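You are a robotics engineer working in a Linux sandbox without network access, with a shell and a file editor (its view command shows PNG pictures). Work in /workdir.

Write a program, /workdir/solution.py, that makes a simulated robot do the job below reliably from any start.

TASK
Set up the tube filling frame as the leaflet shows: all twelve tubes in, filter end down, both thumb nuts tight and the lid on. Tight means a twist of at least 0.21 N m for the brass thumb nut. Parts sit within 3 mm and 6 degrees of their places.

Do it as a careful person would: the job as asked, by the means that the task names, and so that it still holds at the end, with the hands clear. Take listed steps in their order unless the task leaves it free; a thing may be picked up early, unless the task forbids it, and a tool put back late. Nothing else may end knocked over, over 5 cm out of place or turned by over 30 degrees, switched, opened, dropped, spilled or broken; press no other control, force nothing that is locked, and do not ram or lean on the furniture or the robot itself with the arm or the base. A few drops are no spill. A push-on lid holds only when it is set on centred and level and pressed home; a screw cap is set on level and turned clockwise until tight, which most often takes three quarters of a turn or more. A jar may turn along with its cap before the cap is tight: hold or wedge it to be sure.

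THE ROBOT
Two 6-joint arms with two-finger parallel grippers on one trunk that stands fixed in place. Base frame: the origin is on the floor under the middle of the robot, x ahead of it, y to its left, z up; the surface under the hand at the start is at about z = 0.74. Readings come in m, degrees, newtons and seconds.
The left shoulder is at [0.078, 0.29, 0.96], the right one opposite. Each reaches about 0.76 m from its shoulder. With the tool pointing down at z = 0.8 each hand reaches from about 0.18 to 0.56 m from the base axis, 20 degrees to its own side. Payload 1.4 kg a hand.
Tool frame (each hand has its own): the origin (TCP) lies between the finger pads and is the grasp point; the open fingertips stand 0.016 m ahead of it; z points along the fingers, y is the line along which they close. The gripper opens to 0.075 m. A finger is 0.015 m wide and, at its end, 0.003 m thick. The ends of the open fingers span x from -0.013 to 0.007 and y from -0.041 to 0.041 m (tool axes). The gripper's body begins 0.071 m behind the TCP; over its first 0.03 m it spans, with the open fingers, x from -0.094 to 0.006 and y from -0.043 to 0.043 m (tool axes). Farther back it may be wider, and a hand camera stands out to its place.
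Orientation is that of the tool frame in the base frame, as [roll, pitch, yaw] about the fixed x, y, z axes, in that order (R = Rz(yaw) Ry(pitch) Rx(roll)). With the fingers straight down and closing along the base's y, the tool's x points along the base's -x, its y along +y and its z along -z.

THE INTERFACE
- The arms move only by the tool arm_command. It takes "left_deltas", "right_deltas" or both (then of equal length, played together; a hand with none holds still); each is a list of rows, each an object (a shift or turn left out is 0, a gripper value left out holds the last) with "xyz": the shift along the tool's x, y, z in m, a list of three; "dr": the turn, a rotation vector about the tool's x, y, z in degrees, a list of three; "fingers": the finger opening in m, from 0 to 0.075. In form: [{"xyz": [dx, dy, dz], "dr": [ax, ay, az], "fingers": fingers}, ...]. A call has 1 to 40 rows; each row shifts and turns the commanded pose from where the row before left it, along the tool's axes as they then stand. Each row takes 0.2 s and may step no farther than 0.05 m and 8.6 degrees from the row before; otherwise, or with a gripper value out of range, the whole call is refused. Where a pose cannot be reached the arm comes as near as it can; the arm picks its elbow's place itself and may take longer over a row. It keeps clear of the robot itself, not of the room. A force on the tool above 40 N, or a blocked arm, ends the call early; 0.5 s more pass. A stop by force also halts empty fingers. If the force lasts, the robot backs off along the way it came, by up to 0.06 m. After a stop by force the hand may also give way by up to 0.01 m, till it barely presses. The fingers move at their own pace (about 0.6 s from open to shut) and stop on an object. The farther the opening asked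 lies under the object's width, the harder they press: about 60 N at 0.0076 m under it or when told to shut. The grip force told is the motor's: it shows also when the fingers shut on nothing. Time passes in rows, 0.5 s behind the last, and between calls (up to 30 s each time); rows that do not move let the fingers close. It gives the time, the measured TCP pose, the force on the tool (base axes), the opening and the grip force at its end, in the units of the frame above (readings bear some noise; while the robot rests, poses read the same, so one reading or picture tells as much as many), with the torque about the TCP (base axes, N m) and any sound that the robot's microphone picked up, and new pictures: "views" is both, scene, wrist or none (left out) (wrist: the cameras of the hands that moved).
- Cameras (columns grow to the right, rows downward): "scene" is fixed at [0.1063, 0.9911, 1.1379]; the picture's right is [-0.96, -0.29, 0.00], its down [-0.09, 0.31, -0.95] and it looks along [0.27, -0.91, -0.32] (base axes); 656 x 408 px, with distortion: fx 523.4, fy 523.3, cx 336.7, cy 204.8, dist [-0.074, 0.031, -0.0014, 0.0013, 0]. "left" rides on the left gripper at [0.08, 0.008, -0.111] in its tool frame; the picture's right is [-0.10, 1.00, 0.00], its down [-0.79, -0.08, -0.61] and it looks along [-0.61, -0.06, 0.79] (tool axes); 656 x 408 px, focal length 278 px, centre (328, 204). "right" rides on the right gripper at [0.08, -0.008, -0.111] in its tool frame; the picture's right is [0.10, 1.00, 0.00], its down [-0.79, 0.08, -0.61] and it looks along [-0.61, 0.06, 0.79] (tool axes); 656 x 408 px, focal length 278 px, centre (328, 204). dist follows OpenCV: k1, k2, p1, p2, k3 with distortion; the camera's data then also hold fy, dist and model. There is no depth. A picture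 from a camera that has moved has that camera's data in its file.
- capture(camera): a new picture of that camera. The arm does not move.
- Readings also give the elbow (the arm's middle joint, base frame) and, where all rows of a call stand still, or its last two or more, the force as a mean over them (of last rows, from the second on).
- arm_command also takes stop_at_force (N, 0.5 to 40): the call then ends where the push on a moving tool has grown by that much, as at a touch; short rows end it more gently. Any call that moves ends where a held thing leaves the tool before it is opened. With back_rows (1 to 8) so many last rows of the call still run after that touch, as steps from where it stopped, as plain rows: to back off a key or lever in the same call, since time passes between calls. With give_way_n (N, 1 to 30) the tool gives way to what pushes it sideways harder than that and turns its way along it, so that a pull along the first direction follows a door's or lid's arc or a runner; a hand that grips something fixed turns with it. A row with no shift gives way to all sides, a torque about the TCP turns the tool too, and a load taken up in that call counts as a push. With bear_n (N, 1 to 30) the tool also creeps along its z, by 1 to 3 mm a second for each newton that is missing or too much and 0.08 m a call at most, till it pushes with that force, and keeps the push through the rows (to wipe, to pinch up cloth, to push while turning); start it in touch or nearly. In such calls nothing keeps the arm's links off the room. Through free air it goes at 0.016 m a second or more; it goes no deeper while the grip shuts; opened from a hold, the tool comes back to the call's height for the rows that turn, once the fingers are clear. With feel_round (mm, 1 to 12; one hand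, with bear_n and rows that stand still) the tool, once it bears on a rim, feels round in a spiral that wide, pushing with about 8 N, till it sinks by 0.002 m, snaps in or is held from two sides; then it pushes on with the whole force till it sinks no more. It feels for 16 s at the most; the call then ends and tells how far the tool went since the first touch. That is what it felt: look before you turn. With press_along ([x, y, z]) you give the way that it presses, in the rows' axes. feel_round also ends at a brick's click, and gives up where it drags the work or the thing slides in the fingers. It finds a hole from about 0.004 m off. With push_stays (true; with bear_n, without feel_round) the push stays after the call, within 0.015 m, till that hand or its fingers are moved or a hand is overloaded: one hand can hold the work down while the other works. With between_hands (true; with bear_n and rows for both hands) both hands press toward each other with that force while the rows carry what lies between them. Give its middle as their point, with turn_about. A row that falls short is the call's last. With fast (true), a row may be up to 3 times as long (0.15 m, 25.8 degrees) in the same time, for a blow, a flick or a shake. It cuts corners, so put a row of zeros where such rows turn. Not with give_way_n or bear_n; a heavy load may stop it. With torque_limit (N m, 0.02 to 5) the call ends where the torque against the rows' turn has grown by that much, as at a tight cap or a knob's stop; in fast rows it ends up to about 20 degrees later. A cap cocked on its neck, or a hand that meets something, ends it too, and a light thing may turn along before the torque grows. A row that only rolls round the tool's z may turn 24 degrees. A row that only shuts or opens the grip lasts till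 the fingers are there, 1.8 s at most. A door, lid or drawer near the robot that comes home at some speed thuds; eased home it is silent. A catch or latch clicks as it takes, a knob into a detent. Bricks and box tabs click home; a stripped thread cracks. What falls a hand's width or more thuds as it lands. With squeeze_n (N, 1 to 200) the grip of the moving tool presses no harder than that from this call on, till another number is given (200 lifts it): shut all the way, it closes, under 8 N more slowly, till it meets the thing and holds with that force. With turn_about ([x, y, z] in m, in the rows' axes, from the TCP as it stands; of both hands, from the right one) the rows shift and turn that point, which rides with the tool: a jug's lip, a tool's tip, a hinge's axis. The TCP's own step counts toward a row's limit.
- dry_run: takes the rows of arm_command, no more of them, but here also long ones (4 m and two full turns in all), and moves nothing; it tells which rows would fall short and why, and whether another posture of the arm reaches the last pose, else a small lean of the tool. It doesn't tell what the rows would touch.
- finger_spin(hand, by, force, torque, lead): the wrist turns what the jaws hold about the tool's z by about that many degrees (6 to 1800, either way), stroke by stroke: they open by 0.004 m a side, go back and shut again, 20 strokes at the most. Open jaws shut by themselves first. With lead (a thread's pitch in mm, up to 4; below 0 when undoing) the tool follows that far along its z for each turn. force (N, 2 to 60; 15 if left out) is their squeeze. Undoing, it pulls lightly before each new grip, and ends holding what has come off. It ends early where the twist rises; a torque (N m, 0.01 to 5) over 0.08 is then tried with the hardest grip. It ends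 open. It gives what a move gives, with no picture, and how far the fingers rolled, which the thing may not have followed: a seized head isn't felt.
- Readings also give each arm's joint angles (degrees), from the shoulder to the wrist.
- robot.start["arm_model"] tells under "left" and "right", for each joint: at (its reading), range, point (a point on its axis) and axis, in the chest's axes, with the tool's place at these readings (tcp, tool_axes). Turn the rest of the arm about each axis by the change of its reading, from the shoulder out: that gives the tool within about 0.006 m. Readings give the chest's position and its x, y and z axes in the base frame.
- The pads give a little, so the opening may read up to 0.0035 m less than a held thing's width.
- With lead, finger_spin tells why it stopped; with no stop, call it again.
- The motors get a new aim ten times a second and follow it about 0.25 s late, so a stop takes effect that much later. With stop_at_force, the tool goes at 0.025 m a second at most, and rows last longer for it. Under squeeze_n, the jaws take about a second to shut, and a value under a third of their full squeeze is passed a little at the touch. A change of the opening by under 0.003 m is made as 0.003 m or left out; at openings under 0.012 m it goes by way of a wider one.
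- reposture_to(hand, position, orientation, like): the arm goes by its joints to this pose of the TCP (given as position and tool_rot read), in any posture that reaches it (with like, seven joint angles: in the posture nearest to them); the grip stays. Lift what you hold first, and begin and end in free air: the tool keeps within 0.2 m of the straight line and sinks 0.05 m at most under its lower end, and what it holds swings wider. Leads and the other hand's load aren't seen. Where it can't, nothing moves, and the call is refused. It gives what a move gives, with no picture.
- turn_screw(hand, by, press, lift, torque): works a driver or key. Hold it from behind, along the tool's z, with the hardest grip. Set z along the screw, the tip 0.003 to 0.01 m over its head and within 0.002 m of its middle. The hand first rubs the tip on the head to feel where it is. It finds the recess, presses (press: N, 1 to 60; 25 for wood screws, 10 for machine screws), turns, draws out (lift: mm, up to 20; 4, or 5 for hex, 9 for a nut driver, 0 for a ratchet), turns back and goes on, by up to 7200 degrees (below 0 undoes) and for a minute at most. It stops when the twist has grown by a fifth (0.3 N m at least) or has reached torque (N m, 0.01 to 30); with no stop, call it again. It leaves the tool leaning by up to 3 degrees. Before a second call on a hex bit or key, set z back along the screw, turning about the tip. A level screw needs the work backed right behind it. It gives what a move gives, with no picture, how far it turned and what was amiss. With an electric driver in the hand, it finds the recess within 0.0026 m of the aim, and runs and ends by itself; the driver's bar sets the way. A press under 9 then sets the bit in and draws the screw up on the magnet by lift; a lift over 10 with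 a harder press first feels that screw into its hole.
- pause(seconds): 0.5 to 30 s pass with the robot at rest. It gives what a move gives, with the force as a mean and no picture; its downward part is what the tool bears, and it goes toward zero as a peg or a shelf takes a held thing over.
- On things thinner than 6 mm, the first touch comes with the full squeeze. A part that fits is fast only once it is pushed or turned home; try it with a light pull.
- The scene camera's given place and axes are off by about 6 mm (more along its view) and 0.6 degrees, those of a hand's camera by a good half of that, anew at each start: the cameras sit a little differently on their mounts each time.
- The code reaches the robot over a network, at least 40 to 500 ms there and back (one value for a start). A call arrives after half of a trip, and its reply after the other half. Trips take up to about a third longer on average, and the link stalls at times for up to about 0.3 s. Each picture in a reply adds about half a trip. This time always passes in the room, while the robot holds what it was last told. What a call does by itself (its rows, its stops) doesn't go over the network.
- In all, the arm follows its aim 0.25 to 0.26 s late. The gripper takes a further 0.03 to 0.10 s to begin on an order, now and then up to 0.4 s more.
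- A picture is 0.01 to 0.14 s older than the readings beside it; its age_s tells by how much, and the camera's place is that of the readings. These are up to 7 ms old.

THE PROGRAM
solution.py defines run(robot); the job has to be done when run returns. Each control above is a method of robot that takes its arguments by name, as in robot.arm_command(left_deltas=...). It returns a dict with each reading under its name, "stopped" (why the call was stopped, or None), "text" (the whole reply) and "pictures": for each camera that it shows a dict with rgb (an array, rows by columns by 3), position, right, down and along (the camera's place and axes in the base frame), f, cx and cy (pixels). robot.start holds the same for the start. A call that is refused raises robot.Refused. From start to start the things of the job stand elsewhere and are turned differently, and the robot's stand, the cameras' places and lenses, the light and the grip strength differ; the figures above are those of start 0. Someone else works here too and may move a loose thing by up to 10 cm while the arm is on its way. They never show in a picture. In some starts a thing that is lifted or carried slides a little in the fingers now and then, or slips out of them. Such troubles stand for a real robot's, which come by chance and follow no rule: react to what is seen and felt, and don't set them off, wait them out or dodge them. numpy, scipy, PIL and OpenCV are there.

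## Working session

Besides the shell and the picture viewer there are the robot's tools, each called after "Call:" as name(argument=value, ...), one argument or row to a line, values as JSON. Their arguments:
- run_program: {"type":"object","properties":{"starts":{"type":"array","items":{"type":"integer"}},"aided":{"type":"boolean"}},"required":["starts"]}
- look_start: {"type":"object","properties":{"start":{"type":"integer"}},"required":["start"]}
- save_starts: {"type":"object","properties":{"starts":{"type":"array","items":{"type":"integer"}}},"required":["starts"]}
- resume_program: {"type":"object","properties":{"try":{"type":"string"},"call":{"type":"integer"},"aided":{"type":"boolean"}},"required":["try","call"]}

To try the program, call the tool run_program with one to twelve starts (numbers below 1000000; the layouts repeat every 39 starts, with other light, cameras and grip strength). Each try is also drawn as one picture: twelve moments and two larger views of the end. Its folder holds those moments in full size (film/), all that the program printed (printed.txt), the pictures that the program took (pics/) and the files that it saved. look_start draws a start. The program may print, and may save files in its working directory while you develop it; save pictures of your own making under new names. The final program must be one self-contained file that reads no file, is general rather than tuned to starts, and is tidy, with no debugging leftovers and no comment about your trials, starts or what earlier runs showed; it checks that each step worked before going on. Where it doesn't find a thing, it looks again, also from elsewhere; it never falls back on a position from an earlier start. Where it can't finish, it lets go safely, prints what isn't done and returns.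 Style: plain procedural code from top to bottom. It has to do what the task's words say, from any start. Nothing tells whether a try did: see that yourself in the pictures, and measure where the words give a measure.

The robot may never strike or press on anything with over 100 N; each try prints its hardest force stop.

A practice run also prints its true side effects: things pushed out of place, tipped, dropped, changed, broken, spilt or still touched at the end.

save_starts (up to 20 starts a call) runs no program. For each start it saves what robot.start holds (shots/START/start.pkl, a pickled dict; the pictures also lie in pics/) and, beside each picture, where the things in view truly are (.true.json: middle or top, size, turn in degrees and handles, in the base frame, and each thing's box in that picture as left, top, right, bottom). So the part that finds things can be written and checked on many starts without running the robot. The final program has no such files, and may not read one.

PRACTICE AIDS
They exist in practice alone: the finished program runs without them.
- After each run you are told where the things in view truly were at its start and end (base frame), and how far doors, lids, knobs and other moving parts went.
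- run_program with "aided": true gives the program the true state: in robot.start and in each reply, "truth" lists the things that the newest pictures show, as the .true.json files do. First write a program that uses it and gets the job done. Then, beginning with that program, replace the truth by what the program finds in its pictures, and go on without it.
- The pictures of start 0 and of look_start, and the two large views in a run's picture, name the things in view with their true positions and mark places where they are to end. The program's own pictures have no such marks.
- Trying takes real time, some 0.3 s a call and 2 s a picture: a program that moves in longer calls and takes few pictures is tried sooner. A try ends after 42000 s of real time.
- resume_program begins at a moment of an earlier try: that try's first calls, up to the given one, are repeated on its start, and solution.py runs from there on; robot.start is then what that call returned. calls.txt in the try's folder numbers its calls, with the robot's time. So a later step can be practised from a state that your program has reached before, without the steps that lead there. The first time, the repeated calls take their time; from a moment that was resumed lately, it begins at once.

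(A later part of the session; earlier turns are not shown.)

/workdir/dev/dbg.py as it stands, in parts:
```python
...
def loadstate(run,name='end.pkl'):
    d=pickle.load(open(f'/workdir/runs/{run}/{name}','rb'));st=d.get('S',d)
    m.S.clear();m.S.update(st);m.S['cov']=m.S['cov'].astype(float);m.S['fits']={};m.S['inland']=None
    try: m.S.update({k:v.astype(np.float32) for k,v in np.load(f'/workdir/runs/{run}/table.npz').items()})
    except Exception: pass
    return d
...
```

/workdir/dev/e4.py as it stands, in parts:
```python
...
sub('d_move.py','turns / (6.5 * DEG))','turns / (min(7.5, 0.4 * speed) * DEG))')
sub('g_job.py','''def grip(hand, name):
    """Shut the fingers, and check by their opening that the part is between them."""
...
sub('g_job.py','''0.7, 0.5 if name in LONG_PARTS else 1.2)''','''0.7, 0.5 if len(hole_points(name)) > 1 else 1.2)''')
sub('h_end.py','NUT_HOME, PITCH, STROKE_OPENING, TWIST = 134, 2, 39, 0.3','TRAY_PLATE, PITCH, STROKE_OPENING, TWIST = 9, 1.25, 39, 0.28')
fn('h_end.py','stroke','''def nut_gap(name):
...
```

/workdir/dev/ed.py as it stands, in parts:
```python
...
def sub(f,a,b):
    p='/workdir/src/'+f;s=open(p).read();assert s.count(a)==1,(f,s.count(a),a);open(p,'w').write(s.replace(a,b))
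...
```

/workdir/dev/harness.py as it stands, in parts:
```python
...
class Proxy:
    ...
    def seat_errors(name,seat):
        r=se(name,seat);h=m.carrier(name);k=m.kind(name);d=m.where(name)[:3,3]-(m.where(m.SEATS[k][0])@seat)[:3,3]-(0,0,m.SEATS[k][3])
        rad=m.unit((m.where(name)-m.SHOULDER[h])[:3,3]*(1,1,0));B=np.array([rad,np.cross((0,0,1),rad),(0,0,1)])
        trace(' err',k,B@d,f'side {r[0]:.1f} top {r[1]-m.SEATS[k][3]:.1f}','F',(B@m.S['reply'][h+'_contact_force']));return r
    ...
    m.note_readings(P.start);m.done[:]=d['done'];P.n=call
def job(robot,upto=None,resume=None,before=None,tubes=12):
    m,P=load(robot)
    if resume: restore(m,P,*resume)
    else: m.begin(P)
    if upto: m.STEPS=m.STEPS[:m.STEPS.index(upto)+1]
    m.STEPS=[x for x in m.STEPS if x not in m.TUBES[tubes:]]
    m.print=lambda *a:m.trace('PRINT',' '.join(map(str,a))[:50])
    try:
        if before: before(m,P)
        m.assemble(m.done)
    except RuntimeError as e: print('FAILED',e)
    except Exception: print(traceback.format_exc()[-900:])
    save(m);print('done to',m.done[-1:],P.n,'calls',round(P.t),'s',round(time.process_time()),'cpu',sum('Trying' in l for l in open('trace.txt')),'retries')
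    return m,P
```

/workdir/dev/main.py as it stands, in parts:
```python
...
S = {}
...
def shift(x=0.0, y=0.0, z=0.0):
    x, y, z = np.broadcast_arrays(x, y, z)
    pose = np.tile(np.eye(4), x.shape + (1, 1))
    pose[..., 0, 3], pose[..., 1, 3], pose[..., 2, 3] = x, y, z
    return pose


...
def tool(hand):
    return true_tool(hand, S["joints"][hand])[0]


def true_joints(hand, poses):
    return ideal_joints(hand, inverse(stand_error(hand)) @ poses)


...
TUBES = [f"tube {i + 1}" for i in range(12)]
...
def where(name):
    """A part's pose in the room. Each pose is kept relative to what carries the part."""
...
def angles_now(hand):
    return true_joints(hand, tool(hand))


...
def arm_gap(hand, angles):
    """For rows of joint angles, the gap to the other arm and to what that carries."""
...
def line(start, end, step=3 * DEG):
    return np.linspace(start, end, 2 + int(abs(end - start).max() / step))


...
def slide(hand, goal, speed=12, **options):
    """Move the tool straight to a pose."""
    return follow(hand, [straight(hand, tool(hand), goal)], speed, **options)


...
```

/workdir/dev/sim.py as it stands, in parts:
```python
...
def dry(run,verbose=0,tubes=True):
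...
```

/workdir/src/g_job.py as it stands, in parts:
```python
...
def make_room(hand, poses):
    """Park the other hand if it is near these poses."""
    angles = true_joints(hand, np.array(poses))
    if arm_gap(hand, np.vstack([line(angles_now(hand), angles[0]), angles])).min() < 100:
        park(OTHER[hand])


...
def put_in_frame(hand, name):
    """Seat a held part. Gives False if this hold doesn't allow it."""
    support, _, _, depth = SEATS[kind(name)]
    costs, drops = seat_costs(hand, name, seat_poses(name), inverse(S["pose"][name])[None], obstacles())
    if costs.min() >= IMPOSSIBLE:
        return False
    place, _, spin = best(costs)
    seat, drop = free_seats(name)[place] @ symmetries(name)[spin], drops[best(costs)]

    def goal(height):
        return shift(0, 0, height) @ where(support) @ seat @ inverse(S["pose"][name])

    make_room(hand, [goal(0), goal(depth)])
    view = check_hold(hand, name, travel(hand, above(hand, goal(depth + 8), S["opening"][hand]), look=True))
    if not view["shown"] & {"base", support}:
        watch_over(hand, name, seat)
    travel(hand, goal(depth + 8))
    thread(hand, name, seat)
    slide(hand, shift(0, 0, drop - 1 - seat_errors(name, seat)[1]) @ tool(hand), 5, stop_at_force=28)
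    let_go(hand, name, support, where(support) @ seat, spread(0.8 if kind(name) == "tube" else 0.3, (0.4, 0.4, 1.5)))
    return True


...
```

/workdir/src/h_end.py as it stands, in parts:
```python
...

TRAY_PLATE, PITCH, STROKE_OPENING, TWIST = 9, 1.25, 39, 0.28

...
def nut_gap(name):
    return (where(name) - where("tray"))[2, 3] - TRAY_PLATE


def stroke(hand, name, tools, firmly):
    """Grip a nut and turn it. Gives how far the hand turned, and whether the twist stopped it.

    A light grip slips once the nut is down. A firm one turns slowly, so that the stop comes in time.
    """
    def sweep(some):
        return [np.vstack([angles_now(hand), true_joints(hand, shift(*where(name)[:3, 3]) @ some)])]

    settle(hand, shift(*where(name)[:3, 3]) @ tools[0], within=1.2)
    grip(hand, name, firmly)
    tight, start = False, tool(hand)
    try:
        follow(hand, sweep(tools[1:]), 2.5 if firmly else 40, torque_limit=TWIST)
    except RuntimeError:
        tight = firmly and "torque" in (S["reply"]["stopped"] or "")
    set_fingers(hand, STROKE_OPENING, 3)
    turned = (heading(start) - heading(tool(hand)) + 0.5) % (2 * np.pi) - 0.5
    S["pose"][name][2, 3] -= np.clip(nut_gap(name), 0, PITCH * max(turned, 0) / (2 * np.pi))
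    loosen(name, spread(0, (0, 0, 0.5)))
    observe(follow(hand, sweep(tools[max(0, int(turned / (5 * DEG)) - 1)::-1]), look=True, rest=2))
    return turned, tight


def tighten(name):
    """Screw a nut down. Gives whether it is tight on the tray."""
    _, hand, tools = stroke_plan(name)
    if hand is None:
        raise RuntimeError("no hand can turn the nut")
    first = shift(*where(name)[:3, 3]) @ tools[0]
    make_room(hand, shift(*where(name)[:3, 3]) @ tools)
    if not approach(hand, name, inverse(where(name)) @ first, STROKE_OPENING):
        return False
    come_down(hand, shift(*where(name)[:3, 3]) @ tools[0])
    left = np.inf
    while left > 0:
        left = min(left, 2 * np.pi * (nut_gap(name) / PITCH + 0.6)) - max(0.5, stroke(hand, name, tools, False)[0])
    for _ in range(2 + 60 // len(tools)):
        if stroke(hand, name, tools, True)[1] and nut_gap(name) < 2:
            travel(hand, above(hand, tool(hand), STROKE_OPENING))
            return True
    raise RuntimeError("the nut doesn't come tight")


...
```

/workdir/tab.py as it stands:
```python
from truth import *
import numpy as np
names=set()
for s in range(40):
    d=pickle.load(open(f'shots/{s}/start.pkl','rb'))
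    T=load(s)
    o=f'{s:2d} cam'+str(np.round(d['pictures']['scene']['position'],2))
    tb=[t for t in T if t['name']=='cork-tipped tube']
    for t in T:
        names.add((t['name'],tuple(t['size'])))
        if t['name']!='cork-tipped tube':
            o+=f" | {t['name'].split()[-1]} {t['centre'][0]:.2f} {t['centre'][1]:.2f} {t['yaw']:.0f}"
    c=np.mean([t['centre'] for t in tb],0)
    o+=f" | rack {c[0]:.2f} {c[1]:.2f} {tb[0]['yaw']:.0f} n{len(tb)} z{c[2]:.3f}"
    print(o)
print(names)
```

```bash
cd /workdir; nproc; free -g | head -2; df -h . | tail -1; cat dev/sim.py dev/mock.py dev/sm.py dev/ed.py dev/build.py; cat dev/dbg.py; ls runs | tr '\n' ' '
```

```text
2
               total        used        free      shared  buff/cache   available
Mem:               3           0           3           0           0           3
/dev/vda        252G  2.8G   79G   4% /
"""kinematic dry run of the whole job on a saved survey"""
import sys,build
from dbg import *
from mock import Mock
import types,traceback
def dry(run,verbose=0,tubes=True):
    loadstate(run);R=Mock(m,0);S=m.S;S.update(robot=R,doubted=set(),last={},random=np.random.default_rng(0))
    for h in m.SIDE:
        P=m.link_frames(h,S['joints'][h])[6];R.r[h+'_position']=list((P[:3,3]+(0,0,740))/1000);R.r[h+'_tool_rot']=list(m.Rotation.from_matrix(P[:3,:3]).as_euler('xyz',degrees=True));R.r[h+'_opening']=0
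    m.FRICTION[:]=0;m.STIFFNESS[:]=10**8;m.note_readings(R.r);S['aim']=dict(S['joints']);S['bias']={h:np.zeros(6) for h in m.SIDE};S['slack']={h:np.zeros(6) for h in m.SIDE}
    log=[]
    m.make_view=lambda h,p:dict(hand=h)
    def observe(v): v.update(shown=set(m.PARTS),hidden=set());return v
    m.observe=observe
    def grip(h,n): R.r[h+'_opening']=m.WIDTH[m.kind(n)]/1000;S['opening'][h]=m.WIDTH[m.kind(n)]
    m.grip=grip
    def wrap(name,f):
        o=ORIG.setdefault(name,getattr(m,name))
        def g(*a,**k):
            r=o(*a,**k);t=f(r,*a)
            if t: log.append(t)
            return r
        setattr(m,name,g)
    wrap('tow',lambda r,n,p,w,pa:f'tow:{n}{len(pa)*12-12}')
    wrap('put_on_table',lambda r,h,n,*a:f'stage:{h[0]}{n}')
    wrap('put_in_frame',lambda r,h,n:r and m.kind(n)!='tube' and f'{h[0]}:{n}'+(f'(drop{S["drop"]:.0f})' if S.get("drop") else ''))
    o=ORIG.setdefault('let_go',m.let_go)
    def let_go(h,n,par,pose,dev): S['drop']=max(0,round(m.where(n)[2,3]-pose[2,3]));return o(h,n,par,pose,dev)
    m.let_go=let_go
    t=time.time();ims=[topview(run)];ok=True
    try:
        m.persist(m.station_base);log.append(f'st{m.station_costs(m.where("base")[None])[0]:.1f}');b=m.where('base');ims=None
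        for n in ['pad','block']+['tube']*12+m.SLEEVES+['tray']+m.NUTS+['lid']:
            m.persist(m.advance,m.next_tube() if n=='tube' else n)
            if n in m.NUTS and hasattr(m,'stroke_plan'):
                h,poses=m.stroke_plan(n)[1:];log.append(f'{h[0]}{len(poses)}');S['pose'][n][2,3]=134
    except Exception as e:
        ok=False;log.append(f'FAIL {n if "n" in dir() else ""} {e}')
        if verbose or not isinstance(e,RuntimeError): traceback.print_exc()
    print(run,f'{time.time()-t:.0f}s {R.calls}c',' '.join(log),flush=True)
    fin=topview(run);pickle.dump({k:v for k,v in S.items() if k!='robot'},open('/tmp/simend.pkl','wb'));b=m.where('base');loadstate(run)
    return topview(run,[('base',b,(255,255,255))]) if ok else fin
ORIG={}
if __name__=='__main__':
    mont([dry(r,len(sys.argv)==2) for r in sys.argv[1:]],2,'/workdir/v/m.png')
import pickle,numpy as np
from scipy.spatial.transform import Rotation as Ro
class Mock:
    Refused=ValueError
    def __init__(s,m,n=0):
        s.m=m;s.start=pickle.load(open(f'/workdir/shots/{n}/start.pkl','rb'));s.r=dict(s.start);s.calls=0;s.t=0;s.hook=None
    def reply(s,hands=()):
        return dict(s.r,stopped=None,text='',time_s=s.t,pictures={h:s.start['pictures'][h] for h in hands})
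    def capture(s,camera): return s.reply([camera])
    def arm_command(s,views='none',**k):
        s.calls+=1;hands=[]
        for h in('left','right'):
            if h+'_deltas' not in k: continue
            rows=k[h+'_deltas'];assert 1<=len(rows)<=40;hands.append(h)
            R=Ro.from_euler('xyz',s.r[h+'_tool_rot'],degrees=True);p=np.array(s.r[h+'_position'])
            for w in rows:
                d,a=np.array(w.get('xyz',[0,0,0])),np.array(w.get('dr',[0,0,0]))
                assert np.linalg.norm(d)<=.05 and np.linalg.norm(a)<=8.6,(d,a)
                p=p+R.apply(d);R=R*Ro.from_rotvec(a,degrees=True)
                if 'fingers' in w: assert 0<=w['fingers']<=.075;s.r[h+'_opening']=w['fingers']
            s.r[h+'_position']=list(p);s.r[h+'_tool_rot']=list(R.as_euler('xyz',degrees=True));s.t+=.2*len(rows)+.7
        if s.hook: s.hook(k)
        return s.reply(hands if views=='wrist' else ())
"""summary of a trace: per persist step calls, attempts, oddities"""
import sys,re
for run in sys.argv[1:]:
    out=[];cur=None
    for l in open(f'/workdir/runs/{run}/trace.txt'):
        w=l.split();t=' '.join(w[3:])
        if w[3]=='persist': out.append(f'\n{w[0]} {w[1]} '+t[8:].replace('advance ','')+':')
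        elif not out: continue
        elif w[3]=='err' and prev in('see',) and 'after' in state: out.append('['+' '.join(t.split('side')[1].replace('top ','').split('F')[0].split())+' Fz'+t.split()[-1].strip(']')+']');state=''
        elif w[3]=='err' and state=='': state='after' if float(t.split('top')[1].split()[0])>0 else ''
        elif w[3]=='thread': state=''
        elif w[3]=='=' and 'grip' in t and last=='grip': out.append('g'+t.split('grip')[1].split()[0])
        elif w[3]=='RAISE': out.append(f'!{w[0]}{w[1]}({t[6:50]})')
        elif w[3] in('tow','put_on_table','search','locate','LOST'): out.append(w[3]+':'+''.join(w[4:7])[:12].split('{')[0].split('[')[0])
        elif w[3]=='stroke': out.append('s')
        prev=w[3]
        if w[3] not in('=','!','see'): last=w[3]
    print(run,' '.join(out))
import re
def sub(f,a,b):
    p='/workdir/src/'+f;s=open(p).read();assert s.count(a)==1,(f,s.count(a),a);open(p,'w').write(s.replace(a,b))
def fn(f,name,new):
    """replace a whole top-level function"""
    p='/workdir/src/'+f;s=open(p).read();k=re.search(r'^def '+name+r'\(.*?(?=^\S|\Z)',s[:],re.S|re.M) if 0 else None
    i=s.index('\ndef '+name+'(')+1;j=re.compile(r'\n\n\n(?=\S)|\n*\Z').search(s,i)
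    open(p,'w').write(s[:i]+new.strip('\n')+s[j.start():] if new.strip() else s[:i]+s[j.end():])
import glob
src=''.join(open(f).read() for f in sorted(glob.glob('/workdir/src/[a-z]_*.py'))).rstrip()+'\n'
open('/workdir/dev/main.py','w').write(src)
import cv2,numpy as np,pickle,time
import main as m
from mont import mont
np.set_printoptions(precision=2,suppress=True,linewidth=170)
def overlay(view,sc=1,names=None,label=''):
    im=view['rgb'].astype(np.uint8)[...,::-1].copy()
    e=cv2.Canny(view['mask'].astype(np.uint8)*255,1,2)>0;im[e]=(255,255,0)
    if sc!=1: im=cv2.resize(im,None,fx=sc,fy=sc,interpolation=cv2.INTER_CUBIC)
    C=m.true_camera(view)[0];B=m.occluders(C)
    for n in names or m.S['pose']:
        L=m.outline(view,n,m.inverse(C)@m.where(n),B)
        if not len(L['pixels']): continue
        o,f=m.find_edges(view,L,2)
        for u,g in zip(L['pixels'],f&(abs(o)<1)): cv2.circle(im,tuple(np.int32(((u+.5)*sc-.5)*8)),6,(0,255,0) if g else (255,0,255),-1,cv2.LINE_AA,3)
    if label: cv2.putText(im,label,(4,im.shape[0]-8),0,.5,(0,255,255),1)
    return im
def planar(n):
    M=m.where(n);return np.r_[M[:3,3],np.degrees(m.heading(M))]
def loadstate(run,name='end.pkl'):
    d=pickle.load(open(f'/workdir/runs/{run}/{name}','rb'));st=d.get('S',d)
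    m.S.clear();m.S.update(st);m.S['cov']=m.S['cov'].astype(float);m.S['fits']={};m.S['inland']=None
    try: m.S.update({k:v.astype(np.float32) for k,v in np.load(f'/workdir/runs/{run}/table.npz').items()})
    except Exception: pass
    return d
def snap(run,n):
    d=loadstate(run,f'snap/{n:03d}.pkl');return m.make_view(d['hand'],dict(d['pic'],rgb=cv2.imread(f'/workdir/runs/{run}/snap/{n:03d}.png')[...,::-1]))
COL=dict(base=(200,90,40),pad=(40,40,220),block=(255,255,255),rack=(90,160,210),tube=(0,0,0),sleeve=(20,20,20),tray=(170,170,170),nut=(0,150,200),lid=(0,230,255))
def topview(label='',marks=()):
    g=m.S['ground'];im=np.dstack([np.clip(150-g*.4,0,255)]*3).astype(np.uint8);im[m.S['inland']>0]=(120,170,140)
    P=lambda p:((np.array(p)[...,:2]-m.GRID_CORNER)[...,::-1]/m.CELL).round().astype(np.int32)
    for n in sorted(m.S['pose'],key=lambda n:m.where(n)[2,3]):
        for pts in m.PART_POINTS[m.kind(n)]:
            h=cv2.convexHull(P(m.apply(m.where(n),pts)));cv2.fillConvexPoly(im,h,COL[m.kind(n)]);cv2.polylines(im,[h],True,(60,60,60),1)
    for h in m.SIDE:
        for r in (490,534,690): cv2.circle(im,P(m.SHOULDER[h][:3,3]),int(r/2),(255,255,0) if r<600 else (255,0,255),1)
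    for n,pose,c in marks:
        cv2.polylines(im,[cv2.convexHull(P(m.apply(pose,m.PART_POINTS[m.kind(n)][0])))],True,c,1)
    im=np.ascontiguousarray(im[::-1,::-1][20:420,50:750]);cv2.putText(im,str(label),(4,16),0,.55,(0,255,255),1);return im
003_start7 004_start0 005_start0 006_start0 007_start41 007_start43 007_start44 007_start53 007_start65 007_start68 007_start70 007_start75 008_start0 009_start0 010_start0 011_start0 012_start0 013_start0 014_start0 015_start0 016_start0 017_start0 018_start0 019_start0 020_start0 021_start0 022_start0 023_start109 023_start80 023_start82 023_start92 024_start1 024_start23 024_start80 024_start9 025_start23 026_start23 027_start1 027_start23 027_start80 027_start9 028_start23 028_start9 029_start0 029_start1 029_start23 029_start9 030_start23 031_start23 032_start23 033_start23 034_start23 
```

```bash
cd /workdir/dev; cat > /tmp/e.py <<'EOF'
from ed import *
sub('h_end.py','TRAY_PLATE, PITCH, STROKE_OPENING, TWIST = 9, 1.25, 39, 0.28','''TRAY_PLATE, PITCH, STROKE_OPENING = 9, 1.25, 39
# torque limits in N m, which include some of the wrist's friction; the lower one is for a grip that slips
TWIST, LEAST_TWIST = 0.36, 0.29''')
sub('h_end.py','def stroke(hand, name, tools, firmly):','def stroke(hand, name, tools, firmly, twist=TWIST):')
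sub('h_end.py','torque_limit=TWIST)','torque_limit=twist)')
sub('h_end.py','''    for _ in range(2 + 60 // len(tools)):
        if stroke(hand, name, tools, True)[1] and nut_gap(name) < 2:
''','''    stops = 0
    for twist in [TWIST] * (2 + 40 // len(tools)) + [LEAST_TWIST] * 4:
        stops = (stops + 1) * stroke(hand, name, tools, True, twist)[1]
        if stops > 1 and nut_gap(name) < 2:
''')
sub('g_job.py','''    slide(hand, shift(0, 0, drop - 1 - seat_errors(name, seat)[1]) @ tool(hand), 5, stop_at_force=28)
''','''    press = 6 if name == "lid" else 1
    slide(hand, shift(0, 0, drop - press - seat_errors(name, seat)[1]) @ tool(hand), 5, stop_at_force=28)
''')
sub('g_job.py','''    angles = true_joints(hand, np.array(poses))
    if arm_gap(hand, np.vstack([line(angles_now(hand), angles[0]), angles])).min() < 100:
''','''    angles = true_joints(hand, np.vstack([shift(0, 0, 60) @ np.array(poses), poses]))
    if arm_gap(hand, np.vstack([line(angles_now(hand), angles[0]), angles])).min() < 50:
''')
EOF
python3 /tmp/e.py; python3 -c "import build"
python3 - <<'EOF'
s=open('/workdir/dev/harness.py').read()
s=s.replace("def job(robot,upto=None,resume=None,before=None,tubes=12):","def job(robot,upto=None,resume=None,before=None,tubes=12,tight=True):")
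s=s.replace("if x not in m.TUBES[tubes:]]","if x not in m.TUBES[tubes:] and (tight or not x.startswith('tight'))]")
open('/workdir/dev/harness.py','w').write(s)
s=open('/workdir/dev/sim.py').read()
s=s.replace("def dry(run,verbose=0,tubes=True):\n    loadstate(run);","def first(run):\n    import glob,os\n    c=sorted(int(os.path.basename(f)[:-4]) for f in glob.glob(f'/workdir/runs/{run}/ck/*.pkl'))\n    return f'ck/{c[0]}.pkl' if c else 'end.pkl'\ndef dry(run,verbose=0,tubes=True):\n    loadstate(run,first(run));m.S['lead']={};")
s=s.replace("b=m.where('base');loadstate(run)","b=m.where('base');loadstate(run,first(run))")
open('/workdir/dev/sim.py','w').write(s)
EOF
time python3 sim.py 023_start80 023_start82 023_start92 023_start109
cat > /workdir/solution.py <<'EOF'
import sys;sys.path.insert(0,'/workdir/dev')
import harness
def run(robot):
    harness.job(robot,tubes=2,tight=False)
EOF
cd /workdir; python3 tab.py | head -45
```

```text
023_start80 17s 346c stage:lnut 1 tow:base48 st1.6 tow:pad24 l:pad(drop29) l:block r:sleeve 1 l:sleeve 2 r:tray l:nut 1 l40 r:nut 2 l40 l:lid
023_start82 29s 217c stage:rsleeve 1 tow:base240 tow:base96 tow:base96 st3.1 stage:lblock tow:pad240 l:pad(drop17) stage:lblock stage:lblock stage:lblock stage:lblock stage:lblock stage:lblock stage:lblock stage:lblock stage:lblock stage:lblock stage:lblock stage:lblock FAIL block the work doesn't come to an end
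023_start92 23s 385c stage:rnut 1 tow:base144 tow:base96 st2.1 stage:lblock tow:pad216 l:pad(drop23) l:block r:sleeve 1 l:sleeve 2 tow:tray96 r:tray r:nut 1 r40 r:nut 2 l40 r:lid
023_start109 21s 381c stage:rlid tow:base144 tow:base72 tow:base144 st7.1 stage:lblock tow:pad216 l:pad(drop23) l:block(drop17) r:sleeve 1 r:sleeve 2 r:tray r:nut 1 r40 r:nut 2 l40 r:lid
 0 cam[0.11 0.99 1.14] | base 0.39 -0.01 -179 | pad 0.57 0.36 -100 | block 0.45 0.34 -98 | sleeve 0.40 0.16 71 | rack 0.31 0.27 -81 n12 z0.796
 1 cam[0.08 1.3  1.25] | base 0.41 0.12 -12 | pad 0.62 0.27 -90 | block 0.45 0.40 -99 | sleeve 0.43 -0.29 18 | rack 0.31 0.32 -81 n12 z0.796
 2 cam[-0.07  0.94  1.11] | base 0.38 0.16 88 | pad 0.58 0.44 -89 | block 0.50 0.48 -90 | sleeve 0.43 -0.27 -169 | rack 0.34 0.45 -113 n12 z0.796
 3 cam[0.07 1.32 1.27] | base 0.53 0.09 -93 | pad 0.65 0.33 94 | block 0.50 0.41 -79 | sleeve 0.44 0.14 148 | rack 0.35 0.37 -85 n12 z0.796
 4 cam[0.3  0.99 1.27] | base 0.64 0.13 167 | pad 0.73 0.43 -73 | block 0.61 0.44 -90 | sleeve 0.56 -0.03 75 | rack 0.50 0.35 -92 n12 z0.796
 5 cam[-0.24  1.36  1.14] | base 0.53 0.08 -166 | pad 0.66 0.51 90 | block 0.50 0.44 -101 | sleeve 0.43 0.20 -142 | rack 0.37 0.44 -97 n12 z0.796
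 6 cam[0.06 0.92 1.08] | base 0.49 -0.17 -90 | pad 0.61 0.31 -93 | block 0.52 0.27 -87 | sleeve 0.37 -0.45 -99 | rack 0.37 0.22 -84 n12 z0.796
 7 cam[-0.07 -0.86  1.24] | base 0.56 -0.04 -2 | pad 0.70 0.21 84 | block 0.55 0.28 -89 | sleeve 0.41 0.07 148 | rack 0.39 0.22 -96 n12 z0.796
 8 cam[-0.2  -1.21  1.35] | base 0.53 -0.07 169 | pad 0.64 0.14 100 | block 0.50 0.45 -101 | sleeve 0.46 -0.21 173 | rack 0.39 0.19 -90 n12 z0.796
 9 cam[-0.01  0.86  1.24] | base 0.50 0.00 -100 | pad 0.59 0.33 -82 | block 0.45 0.29 -84 | sleeve 0.30 -0.20 42 | rack 0.30 0.30 -84 n12 z0.796
10 cam[0.08 0.88 1.17] | base 0.52 -0.00 -87 | pad 0.66 0.32 101 | block 0.48 0.31 -91 | sleeve 0.44 -0.06 -76 | rack 0.33 0.20 -91 n12 z0.796
11 cam[-0.01 -0.79  1.16] | base 0.52 0.05 -173 | pad 0.61 0.26 -68 | block 0.49 0.37 -90 | sleeve 0.38 -0.23 75 | rack 0.38 0.35 -93 n12 z0.796
12 cam[-0.07 -1.07  1.38] | base 0.57 -0.08 3 | pad 0.72 0.27 -89 | block 0.60 0.23 -101 | sleeve 0.40 0.05 55 | rack 0.47 0.22 -98 n12 z0.796
13 cam[ 0.3  -0.76  1.12] | base 0.47 0.21 11 | pad 0.64 0.47 -92 | block 0.50 0.50 -98 | sleeve 0.67 0.07 93 | rack 0.37 0.45 -75 n12 z0.796
14 cam[-0.94  2.44  1.64] | base 0.59 0.10 -105 | pad 0.78 0.49 137 | block 0.59 0.44 -84 | sleeve 0.51 -0.15 -138 | sleeve 0.70 -0.09 109 | rack 0.47 0.39 -79 n11 z0.796
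15 cam[ 0.28 -1.04  1.08] | base 0.42 0.06 19 | pad 0.69 0.28 73 | block 0.44 0.38 92 | sleeve 0.52 -0.10 65 | rack 0.33 0.27 -81 n12 z0.796
16 cam[0.05 1.31 1.34] | base 0.52 0.16 -12 | pad 0.64 0.48 -40 | block 0.47 0.40 -93 | sleeve 0.30 0.10 101 | rack 0.34 0.39 -101 n12 z0.796
17 cam[ 0.04 -0.85  1.07] | base 0.52 -0.11 71 | pad 0.67 0.32 -73 | block 0.54 0.27 -90 | sleeve 0.56 0.10 119 | rack 0.43 0.26 -72 n12 z0.796
18 cam[-0.21  1.23  1.37] | base 0.57 0.11 -112 | pad 0.56 0.42 111 | block 0.43 0.45 -88 | sleeve 0.26 -0.08 -121 | rack 0.32 0.31 -76 n12 z0.796
19 cam[0.27 0.88 1.26] | base 0.49 0.03 47 | pad 0.63 0.33 -103 | block 0.50 0.33 -98 | sleeve 0.61 -0.17 111 | rack 0.40 0.28 -91 n12 z0.796
20 cam[ 0.18 -0.74  1.18] | base 0.61 0.11 -174 | pad 0.66 0.41 106 | block 0.55 0.21 179 | sleeve 0.42 0.07 -29 | rack 0.47 0.41 -76 n12 z0.796
21 cam[-0.09  0.96  1.12] | base 0.51 0.14 157 | pad 0.61 0.41 -85 | block 0.45 0.44 -80 | sleeve 0.30 -0.04 45 | rack 0.30 0.34 -97 n12 z0.796
22 cam[0.13 1.16 1.38] | base 0.53 0.10 175 | pad 0.75 0.29 -76 | block 0.62 0.33 -80 | sleeve 0.47 -0.06 -36 | rack 0.46 0.28 -105 n12 z0.796
23 cam[ 0.16 -0.95  1.09] | base 0.36 -0.04 172 | pad 0.58 0.26 90 | block 0.46 0.25 -96 | sleeve 0.36 -0.30 100 | rack 0.31 0.19 -89 n12 z0.796
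24 cam[-0.09  1.3   1.37] | base 0.55 0.11 -71 | pad 0.64 0.48 -96 | block 0.47 0.49 105 | sleeve 0.39 0.01 174 | rack 0.30 0.31 -77 n12 z0.796
25 cam[ 0.3  -0.13  1.82] | base 0.58 0.19 9 | pad 0.70 0.45 91 | block 0.60 0.40 -87 | sleeve 0.63 0.10 -79 | rack 0.49 0.38 -74 n12 z0.796
26 cam[ 0.02 -0.65  1.07] | base 0.59 0.24 171 | pad 0.72 0.50 62 | block 0.55 0.47 -92 | sleeve 0.58 0.12 46 | rack 0.45 0.44 -93 n12 z0.796
27 cam[0.   0.94 1.13] | base 0.53 0.07 -10 | pad 0.67 0.40 77 | block 0.56 0.40 -94 | sleeve 0.44 0.19 -9 | rack 0.44 0.35 -81 n12 z0.796
28 cam[-0.12 -1.66  1.54] | base 0.49 -0.06 -75 | pad 0.67 0.27 92 | block 0.50 0.28 -101 | sleeve 0.62 -0.03 -44 | rack 0.36 0.22 -93 n12 z0.796
29 cam[ 0.3  -0.79  1.23] | base 0.41 -0.21 87 | pad 0.63 0.10 90 | block 0.48 0.57 25 | sleeve 0.54 0.16 177 | rack 0.39 0.27 -87 n12 z0.796
30 cam[0.09 0.89 1.22] | base 0.51 -0.00 -100 | pad 0.66 0.27 78 | block 0.52 0.34 -103 | sleeve 0.35 0.01 116 | rack 0.36 0.26 -80 n12 z0.796
31 cam[ 0.25 -0.87  1.19] | base 0.59 0.00 164 | pad 0.76 0.23 -91 | block 0.64 0.27 -93 | sleeve 0.69 -0.29 73 | rack 0.53 0.23 -93 n12 z0.796
32 cam[-0.22 -1.6   1.18] | base 0.57 0.02 -90 | pad 0.72 0.25 -88 | block 0.57 0.34 -100 | sleeve 0.59 -0.28 81 | rack 0.40 0.26 -86 n12 z0.796
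33 cam[0.29 1.11 1.16] | base 0.58 0.06 -57 | pad 0.71 0.43 97 | block 0.55 0.44 70 | sleeve 0.65 -0.13 71 | rack 0.39 0.35 -71 n12 z0.796
34 cam[0.22 1.03 1.25] | base 0.51 0.19 26 | pad 0.62 0.48 87 | block 0.50 0.46 -103 | sleeve 0.34 0.27 36 | rack 0.34 0.44 -93 n12 z0.796
35 cam[0.13 1.05 1.08] | base 0.49 0.11 -75 | pad 0.76 0.42 93 | block 0.51 0.46 -84 | sleeve 0.59 -0.14 61 | rack 0.41 0.38 -95 n12 z0.796
36 cam[0.3  0.96 1.06] | base 0.55 -0.00 -72 | pad 0.78 0.22 -112 | block 0.64 0.34 -84 | sleeve 0.44 -0.04 52 | rack 0.50 0.27 -98 n12 z0.796
37 cam[ 0.17 -1.04  1.19] | base 0.58 -0.07 -128 | pad 0.76 0.20 -96 | block 0.60 0.25 -96 | sleeve 0.41 -0.40 -19 | rack 0.45 0.21 -83 n12 z0.796
38 cam[-0.14 -1.21  1.25] | base 0.56 -0.08 73 | pad 0.71 0.29 -113 | block 0.53 0.35 -92 | sleeve 0.38 -0.06 42 | rack 0.41 0.12 -85 n12 z0.796
39 cam[ 0.06 -0.82  1.07] | base 0.39 -0.01 -179 | pad 0.57 0.36 -100 | block 0.45 0.34 -98 | sleeve 0.40 0.16 71 | rack 0.31 0.27 -81 n12 z0.796
{('red rubber pad', (0.256, 0.056, 0.008)), ('white tube block', (0.256, 0.056, 0.03)), ('black sleeve', (0.022, 0.022, 0.071)), ('cork-tipped tube', (0.008, 0.008, 0.1)), ('filling frame base', (0.27, 0.08, 0.151))}Traceback (most recent call last):
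  File "/tmp/e.py", line 1, in <module>
    from ed import *
ModuleNotFoundError: No module named 'ed'

real	1m30.824s
user	1m27.268s
sys	0m3.643s
```

```bash
cd /workdir/dev; PYTHONPATH=. python3 /tmp/e.py && python3 -c "import build" && grep -n "LEAST_TWIST\|press = " main.py
```

```text
1896:    press = 6 if name == "lid" else 1
2028:TWIST, LEAST_TWIST = 0.36, 0.29
2086:    for twist in [TWIST] * (2 + 40 // len(tools)) + [LEAST_TWIST] * 4:
```

Call:
run_program(
  starts=[198,202,205,211],
  aided=true,
)

```text
start 198: the program ran to its end; ended at 300 s after 113 calls; force stops 0; side effects: hw pad is still touched; picture: runs/035_start198/film.png
truly, at the start (base frame, m): filling frame base middle [0.531, 0.087, 0.816], turned -93.0 degrees; red rubber pad middle [0.652, 0.332, 0.744], turned 94.0 degrees; white tube block middle [0.503, 0.415, 0.755], turned -79.0 degrees; cork-tipped tube middle [0.366, 0.454, 0.796], turned -85.0 degrees; cork-tipped tube middle [0.368, 0.422, 0.796], turned -85.0 degrees; cork-tipped tube middle [0.371, 0.39, 0.796], turned -85.0 degrees; cork-tipped tube middle [0.374, 0.359, 0.796], turned -85.0 degrees; cork-tipped tube middle [0.377, 0.327, 0.796], turned -85.0 degrees; cork-tipped tube middle [0.38, 0.295, 0.796], turned -85.0 degrees; cork-tipped tube middle [0.33, 0.451, 0.796], turned -85.0 degrees; cork-tipped tube middle [0.333, 0.419, 0.796], turned -85.0 degrees; cork-tipped tube middle [0.335, 0.387, 0.796], turned -85.0 degrees; cork-tipped tube middle [0.338, 0.355, 0.796], turned -85.0 degrees; cork-tipped tube middle [0.341, 0.324, 0.796], turned -85.0 degrees; cork-tipped tube middle [0.344, 0.292, 0.796], turned -85.0 degrees; black sleeve middle [0.441, 0.136, 0.775], turned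 148.0 degrees
truly, at the end (base frame, m): filling frame base middle [0.414, 0.064, 0.816], turned -131.0 degrees; red rubber pad middle [0.405, 0.055, 0.868], turned 49.0 degrees; white tube block middle [0.503, 0.415, 0.755], turned -79.0 degrees; cork-tipped tube middle [0.366, 0.454, 0.796], turned -85.0 degrees; cork-tipped tube middle [0.368, 0.422, 0.796], turned -85.0 degrees; cork-tipped tube middle [0.371, 0.39, 0.796], turned -85.0 degrees; cork-tipped tube middle [0.374, 0.359, 0.796], turned -85.0 degrees; cork-tipped tube middle [0.377, 0.327, 0.796], turned -85.0 degrees; cork-tipped tube middle [0.38, 0.295, 0.796], turned -85.0 degrees; cork-tipped tube middle [0.33, 0.451, 0.796], turned -85.0 degrees; cork-tipped tube middle [0.333, 0.419, 0.796], turned -85.0 degrees; cork-tipped tube middle [0.335, 0.387, 0.796], turned -85.0 degrees; cork-tipped tube middle [0.338, 0.355, 0.796], turned -85.0 degrees; cork-tipped tube middle [0.341, 0.324, 0.796], turned -85.0 degrees; cork-tipped tube middle [0.344, 0.292, 0.796], turned -85.0 degrees; black sleeve middle [0.309, 0.192, 0.775], turned 114.0 degrees
FAILED the pad doesn't sit in the hand as it should
done to ['base'] 113 calls 300 s 28 cpu 5 retries

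start 202: the program ran to its end; ended at 789 s after 434 calls; force stops 0; side effects: none; picture: runs/035_start202/film.png
truly, at the start (base frame, m): filling frame base middle [0.555, -0.039, 0.816], turned -2.0 degrees; red rubber pad middle [0.698, 0.208, 0.744], turned 84.0 degrees; white tube block middle [0.546, 0.282, 0.755], turned -89.0 degrees; cork-tipped tube middle [0.418, 0.297, 0.796], turned -96.0 degrees; cork-tipped tube middle [0.415, 0.265, 0.796], turned -96.0 degrees; cork-tipped tube middle [0.411, 0.233, 0.796], turned -96.0 degrees; cork-tipped tube middle [0.408, 0.202, 0.796], turned -96.0 degrees; cork-tipped tube middle [0.405, 0.17, 0.796], turned -96.0 degrees; cork-tipped tube middle [0.401, 0.138, 0.796], turned -96.0 degrees; cork-tipped tube middle [0.382, 0.301, 0.796], turned -96.0 degrees; cork-tipped tube middle [0.379, 0.269, 0.796], turned -96.0 degrees; cork-tipped tube middle [0.376, 0.237, 0.796], turned -96.0 degrees; cork-tipped tube middle [0.372, 0.205, 0.796], turned -96.0 degrees; cork-tipped tube middle [0.369, 0.174, 0.796], turned -96.0 degrees; cork-tipped tube middle [0.365, 0.142, 0.796], turned -96.0 degrees; black sleeve middle [0.414, 0.065, 0.775], turned 148.0 degrees
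truly, at the end (base frame, m): filling frame base middle [0.46, -0.029, 0.816], turned -7.0 degrees; red rubber pad middle [0.46, -0.029, 0.76], turned 173.0 degrees; white tube block middle [0.46, -0.029, 0.779], turned -7.0 degrees; cork-tipped tube middle [0.421, 0.297, 0.796], turned -97.0 degrees; cork-tipped tube middle [0.417, 0.265, 0.796], turned -97.0 degrees; cork-tipped tube middle [0.413, 0.234, 0.796], turned -97.0 degrees; cork-tipped tube middle [0.41, 0.202, 0.796], turned -97.0 degrees; cork-tipped tube middle [0.406, 0.17, 0.796], turned -97.0 degrees; cork-tipped tube middle [0.402, 0.138, 0.796], turned -97.0 degrees; cork-tipped tube middle [0.385, 0.302, 0.796], turned -97.0 degrees; cork-tipped tube middle [0.528, -0.052, 0.814], turned -127.0 degrees; cork-tipped tube middle [0.531, -0.024, 0.814], turned -130.0 degrees; cork-tipped tube middle [0.374, 0.206, 0.796], turned -97.0 degrees; cork-tipped tube middle [0.37, 0.174, 0.796], turned -97.0 degrees; cork-tipped tube middle [0.366, 0.143, 0.796], turned -97.0 degrees; black sleeve middle [0.571, -0.043, 0.829], turned 89.0 degrees
done to ['lid'] 434 calls 789 s 50 cpu 2 retries

start 205: the program ran to its end; ended at 858 s after 378 calls; force stops 0; side effects: none; picture: runs/035_start205/film.png
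truly, at the start (base frame, m): filling frame base middle [0.515, -0.004, 0.816], turned -87.0 degrees; red rubber pad middle [0.656, 0.322, 0.744], turned 101.0 degrees; white tube block middle [0.479, 0.307, 0.755], turned -91.0 degrees; cork-tipped tube middle [0.351, 0.28, 0.796], turned -91.0 degrees; cork-tipped tube middle [0.35, 0.248, 0.796], turned -91.0 degrees; cork-tipped tube middle [0.35, 0.216, 0.796], turned -91.0 degrees; cork-tipped tube middle [0.349, 0.184, 0.796], turned -91.0 degrees; cork-tipped tube middle [0.348, 0.152, 0.796], turned -91.0 degrees; cork-tipped tube middle [0.348, 0.12, 0.796], turned -91.0 degrees; cork-tipped tube middle [0.315, 0.281, 0.796], turned -91.0 degrees; cork-tipped tube middle [0.314, 0.249, 0.796], turned -91.0 degrees; cork-tipped tube middle [0.314, 0.217, 0.796], turned -91.0 degrees; cork-tipped tube middle [0.313, 0.185, 0.796], turned -91.0 degrees; cork-tipped tube middle [0.312, 0.153, 0.796], turned -91.0 degrees; cork-tipped tube middle [0.312, 0.121, 0.796], turned -91.0 degrees; black sleeve middle [0.436, -0.061, 0.775], turned -76.0 degrees
truly, at the end (base frame, m): filling frame base middle [0.402, -0.025, 0.816], turned -127.0 degrees; red rubber pad middle [0.401, -0.026, 0.76], turned -128.0 degrees; white tube block middle [0.402, -0.026, 0.779], turned 53.0 degrees; cork-tipped tube middle [0.355, 0.279, 0.796], turned -92.0 degrees; cork-tipped tube middle [0.354, 0.247, 0.796], turned -92.0 degrees; cork-tipped tube middle [0.352, 0.215, 0.796], turned -92.0 degrees; cork-tipped tube middle [0.351, 0.183, 0.796], turned -92.0 degrees; cork-tipped tube middle [0.35, 0.152, 0.796], turned -92.0 degrees; cork-tipped tube middle [0.348, 0.12, 0.796], turned -92.0 degrees; cork-tipped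 tube middle [0.37, -0.09, 0.814], turned -152.0 degrees; cork-tipped tube middle [0.387, -0.067, 0.814], turned -151.0 degrees; cork-tipped tube middle [0.316, 0.217, 0.796], turned -92.0 degrees; cork-tipped tube middle [0.315, 0.185, 0.796], turned -92.0 degrees; cork-tipped tube middle [0.314, 0.153, 0.796], turned -92.0 degrees; cork-tipped tube middle [0.312, 0.121, 0.796], turned -92.0 degrees; black sleeve middle [0.333, -0.115, 0.829], turned -69.0 degrees
done to ['lid'] 378 calls 857 s 44 cpu 0 retries

start 211: the program ran to its end; ended at 152 s after 53 calls; force stops 0; side effects: hw pad is still touched; picture: runs/035_start211/film.png
truly, at the start (base frame, m): filling frame base middle [0.515, 0.161, 0.816], turned -12.0 degrees; red rubber pad middle [0.64, 0.477, 0.744], turned -40.0 degrees; white tube block middle [0.468, 0.404, 0.755], turned -93.0 degrees; cork-tipped tube middle [0.368, 0.462, 0.796], turned -101.0 degrees; cork-tipped tube middle [0.362, 0.43, 0.796], turned -101.0 degrees; cork-tipped tube middle [0.356, 0.399, 0.796], turned -101.0 degrees; cork-tipped tube middle [0.35, 0.367, 0.796], turned -101.0 degrees; cork-tipped tube middle [0.344, 0.336, 0.796], turned -101.0 degrees; cork-tipped tube middle [0.338, 0.304, 0.796], turned -101.0 degrees; cork-tipped tube middle [0.332, 0.468, 0.796], turned -101.0 degrees; cork-tipped tube middle [0.326, 0.437, 0.796], turned -101.0 degrees; cork-tipped tube middle [0.321, 0.405, 0.796], turned -101.0 degrees; cork-tipped tube middle [0.315, 0.374, 0.796], turned -101.0 degrees; cork-tipped tube middle [0.309, 0.342, 0.796], turned -101.0 degrees; cork-tipped tube middle [0.303, 0.311, 0.796], turned -101.0 degrees; black sleeve middle [0.3, 0.096, 0.775],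 turned 101.0 degrees
truly, at the end (base frame, m): filling frame base middle [0.427, 0.173, 0.816], turned -7.0 degrees; red rubber pad middle [0.618, 0.47, 0.903], turned -41.0 degrees; white tube block middle [0.468, 0.404, 0.755], turned -93.0 degrees; cork-tipped tube middle [0.368, 0.462, 0.796], turned -101.0 degrees; cork-tipped tube middle [0.362, 0.43, 0.796], turned -101.0 degrees; cork-tipped tube middle [0.356, 0.399, 0.796], turned -101.0 degrees; cork-tipped tube middle [0.35, 0.367, 0.796], turned -101.0 degrees; cork-tipped tube middle [0.344, 0.336, 0.796], turned -101.0 degrees; cork-tipped tube middle [0.338, 0.304, 0.796], turned -101.0 degrees; cork-tipped tube middle [0.332, 0.468, 0.796], turned -101.0 degrees; cork-tipped tube middle [0.326, 0.437, 0.796], turned -101.0 degrees; cork-tipped tube middle [0.321, 0.405, 0.796], turned -101.0 degrees; cork-tipped tube middle [0.315, 0.374, 0.796], turned -101.0 degrees; cork-tipped tube middle [0.309, 0.342, 0.796], turned -101.0 degrees; cork-tipped tube middle [0.303, 0.311, 0.796], turned -101.0 degrees; black sleeve middle [0.3, 0.096, 0.775], turned 101.0 degrees
FAILED no room to set the pad down
done to ['base'] 53 calls 152 s 21 cpu 5 retries
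```

```bash
cd /workdir; python3 dev/sm.py 035_start198 035_start202 035_start205 035_start211; tail -45 runs/035_start198/trace.txt | cut -c1-170; tail -32 runs/035_start211/trace.txt | cut -c1-170
```

```text
035_start198 
c17 p16 station_base: g16.2 put_on_table:rightlid g15.6 put_on_table:leftsleeve2 tow:base112 g52.8 
c65 p26 pad: tow:pad-112 g51.6 !c95p31(the pad doesn't sit in the hand as it should) locate:nut2 !c101p34(the pad doesn't sit in the hand as it should) !c105p36(the pad doesn't sit in the hand as it should) !c109p38(the pad doesn't sit in the hand as it should) !c113p40(the pad doesn't sit in the hand as it should)
035_start202 
c17 p16 station_base: tow:base-112 g56.2 tow:base-112 g56.1 
c45 p20 pad: g56.0 put_on_table:leftblock tow:pad-112 g56.1 !c91p27(stopped in row 7 (left hand): the held thing) search:pad g56.0 [2.9 -0.3 Fz18.2] [1.2 -9.3 Fz0.6] 
c137 p46 block: g56.4 [0.9 -13.2 Fz-1.8] 
c175 p58 tube 10: g47.9 [0.9 -5.3 Fz2.3] 
c202 p67 tube 8: g50.4 [0.3 -9.9 Fz0.7] 
c223 p76 sleeve 1: g16.2 [0.6 -9.9 Fz2.7] 
c244 p85 sleeve 2: g16.5 [0.6 -4.7 Fz1.3] [0.7 -11.7 Fz1.8] 
c281 p99 tray: tow:tray112 locate:tray !c315p103(the fingers met 0 mm instead of the tray) locate:nut1 g56.2 [0.8 -11.9 Fz-2.5] 
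c347 p116 nut 1: g16.5 [0.2 -9.2 Fz2.7] 
c374 p125 nut 2: g16.2 [0.2 -9.0 Fz1.3] 
c403 p136 lid: g16.2 [0.4 -7.0 Fz]
035_start205 
c17 p16 station_base: g15.8 put_on_table:rightsleeve1 tow:base-112 g57.8 
c50 p22 pad: tow:pad-112 g58.0 [0.5 -12.3 Fz0.2] 
c91 p34 block: g57.5 [0.7 -8.8 Fz-1.8] 
c120 p45 tube 12: g51.3 [0.2 -5.2 Fz0.8] 
c155 p56 tube 10: g51.6 [5.0 -2.3 Fz11.6] [1.6 -7.0 Fz] 
c196 p71 sleeve 1: g16.9 [0.7 -8.2 Fz1.4] 
c220 p81 sleeve 2: g16.4 [0.7 -8.6 Fz1.6] 
c249 p91 tray: tow:tray-112 g58.0 [1.2 -9.9 Fz-2.5] 
c301 p104 nut 1: g16.9 [0.1 -9.4 Fz2.7] 
c323 p114 nut 2: g16.0 [0.2 -9.1 Fz-0.8] 
c346 p124 lid: g16.7 [0.9 -5.8 Fz-0.4]
035_start211 
c17 p16 station_base: tow:base-112 g54.9 
c32 p18 pad: !c39p19(the fingers met 0 mm instead of the pad) g55.1 put_on_table:leftpad !c47p21(no room to set the pad down) put_on_table:leftpad !c49p21(no room to set the pad down) put_on_table:leftpad !c51p21(no room to set the pad down) put_on_table:leftpad !c53p21(no room to set the pad down)
c65 p26 t189  persist advance pad
c65 p26 t189   tow_or_clear pad ((-112,[-0.5 -0.9],#17),(-112,[-0.7 -0.7],#17)) ()
c65 p26 t189    tow pad -112 [-0.5 -0.9] #17
c68 p27 t202      see l 1 bad:  
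c74 p27 t213     haul left [ -97.5 -168.9] (-1.5,-2.6,-3) 0
c84 p27 t232      = None open 0.0 G 21.6 F [-5.6, 6.0, 2.6] T [0.02, -0.03, 0.0]
c86 p28 t236      see l 4 bad:  
c86 p28 t236   pick right pad <-119,0,18>
c88 p29 t246     see r 15 bad:  
c91 p29 t252    grip right pad
c92 p29 t254     = None open 52.5 grip 51.6 F [2.3, 1.8, 5.5] T [-0.15, -0.07, 0.02]
c94 p30 t258     see r 14 bad: pad  held pad BAD [611.2 172.2  97.1]
c95 p31 t262    detect ({}) nut 2 <0,0,0> [677.7  17. ] 130
c95 p31 t262     = 0
c95 p31 t262     see l 3 bad: nut2 pad  held pad BAD [610.8 171.9  97.2]
c95 p31 t262    RAISE the pad doesn't sit in the hand as it should
c95 p31 t262   PRINT Trying again: the pad doesn't sit in the hand as i
c95 p31 t262   recover
c97 p31 t264   locate nut 2
c98 p32 t267     see l 6 bad: pad  held pad BAD [610.3 171.7  97.5]
c98 p32 t267   put_in_frame right pad
c100 p33 t277     see r 14 bad: pad t6 t8  held pad BAD [410.7  64.  175.2]
c101 p34 t281     see l 5 bad: pad  held pad BAD [410.7  63.9 174.9]
c101 p34 t281    RAISE the pad doesn't sit in the hand as it should
c101 p34 t281   PRINT Trying again: the pad doesn't sit in the hand as i
c101 p34 t281   recover
c103 p34 t283   put_in_frame right pad
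c104 p35 t285     see r 16 bad: pad  held pad BAD [412.2  63.  174.3]
c105 p36 t288     see l 4 bad: pad  held pad BAD [412.1  63.1 174.3]
c105 p36 t288    RAISE the pad doesn't sit in the hand as it should
c105 p36 t288   PRINT Trying again: the pad doesn't sit in the hand as i
c105 p36 t288   recover
c107 p36 t290   put_in_frame right pad
c108 p37 t292     see r 16 bad: pad  held pad BAD [412.8  64.5 177.9]
c109 p38 t294     see l 5 bad: pad  held pad BAD [412.3  65.2 177.1]
c109 p38 t294    RAISE the pad doesn't sit in the hand as it should
c109 p38 t294   PRINT Trying again: the pad doesn't sit in the hand as i
c109 p38 t294   recover
c111 p38 t297   put_in_frame right pad
c112 p39 t298     see r 15 bad: block pad  held pad BAD [412.3  64.1 176. ]
c113 p40 t300    detect ({}) base <0,0,0> [412.3  63.9] 130
c113 p40 t300     = 0
c113 p40 t300     see l 4 bad: base pad  held pad BAD [412.3  64.1 176. ]
c113 p40 t300    RAISE the pad doesn't sit in the hand as it should
c113 p40 t300   PRINT Trying again: the pad doesn't sit in the hand as i
c32 p18 t105      see l 8 bad:  
c32 p18 t105  persist advance pad
c32 p18 t105   pick left pad <49,-0,18>
c33 p19 t112     see l 4 bad:  
c37 p19 t119    grip left pad
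c39 p19 t124     RAISE the fingers met 0 mm instead of the pad
c39 p19 t124   PRINT Trying again: the fingers met 0 mm instead of the 
c39 p19 t124   recover
c41 p19 t127   pick left pad <49,-0,18>
c42 p20 t130     see l 4 bad:  
c44 p20 t135    grip left pad
c45 p20 t137     = None open 52.8 grip 55.1 F [-8.3, -5.4, 0.1] T [0.04, -0.02, -0.04]
c47 p21 t142     see l 4 bad:   held pad ok [607.  471.  157.5]
c47 p21 t142   put_in_frame left pad
c47 p21 t142   put_on_table left pad {}
c47 p21 t142    RAISE no room to set the pad down
c47 p21 t142   PRINT Trying again: no room to set the pad down
c47 p21 t142   recover
c49 p21 t145   put_in_frame left pad
c49 p21 t145   put_on_table left pad {}
c49 p21 t145    RAISE no room to set the pad down
c49 p21 t145   PRINT Trying again: no room to set the pad down
c49 p21 t145   recover
c51 p21 t148   put_in_frame left pad
c51 p21 t148   put_on_table left pad {}
c51 p21 t148    RAISE no room to set the pad down
c51 p21 t148   PRINT Trying again: no room to set the pad down
c51 p21 t148   recover
c53 p21 t152   put_in_frame left pad
c53 p21 t152   put_on_table left pad {}
c53 p21 t152    RAISE no room to set the pad down
c53 p21 t152   PRINT Trying again: no room to set the pad down
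```

```bash
cd /workdir/dev; cat t19.py; python3 t19.py 035_start198 1 29 30 31 34
```

```text
import sys
from dbg import *
run=sys.argv[1];ims=[];sc=float(sys.argv[2])
for a in sys.argv[3:]:
    n,*box=map(int,a.split(','));v=snap(run,n);m.observe(v);im=overlay(v,sc,label=str(n))
    if box: im=im[int(box[1]*sc):int(box[3]*sc),int(box[0]*sc):int(box[2]*sc)]
    ims.append(im)
mont(ims,2 if len(ims)>1 else 1,'/workdir/v/m.png')
```

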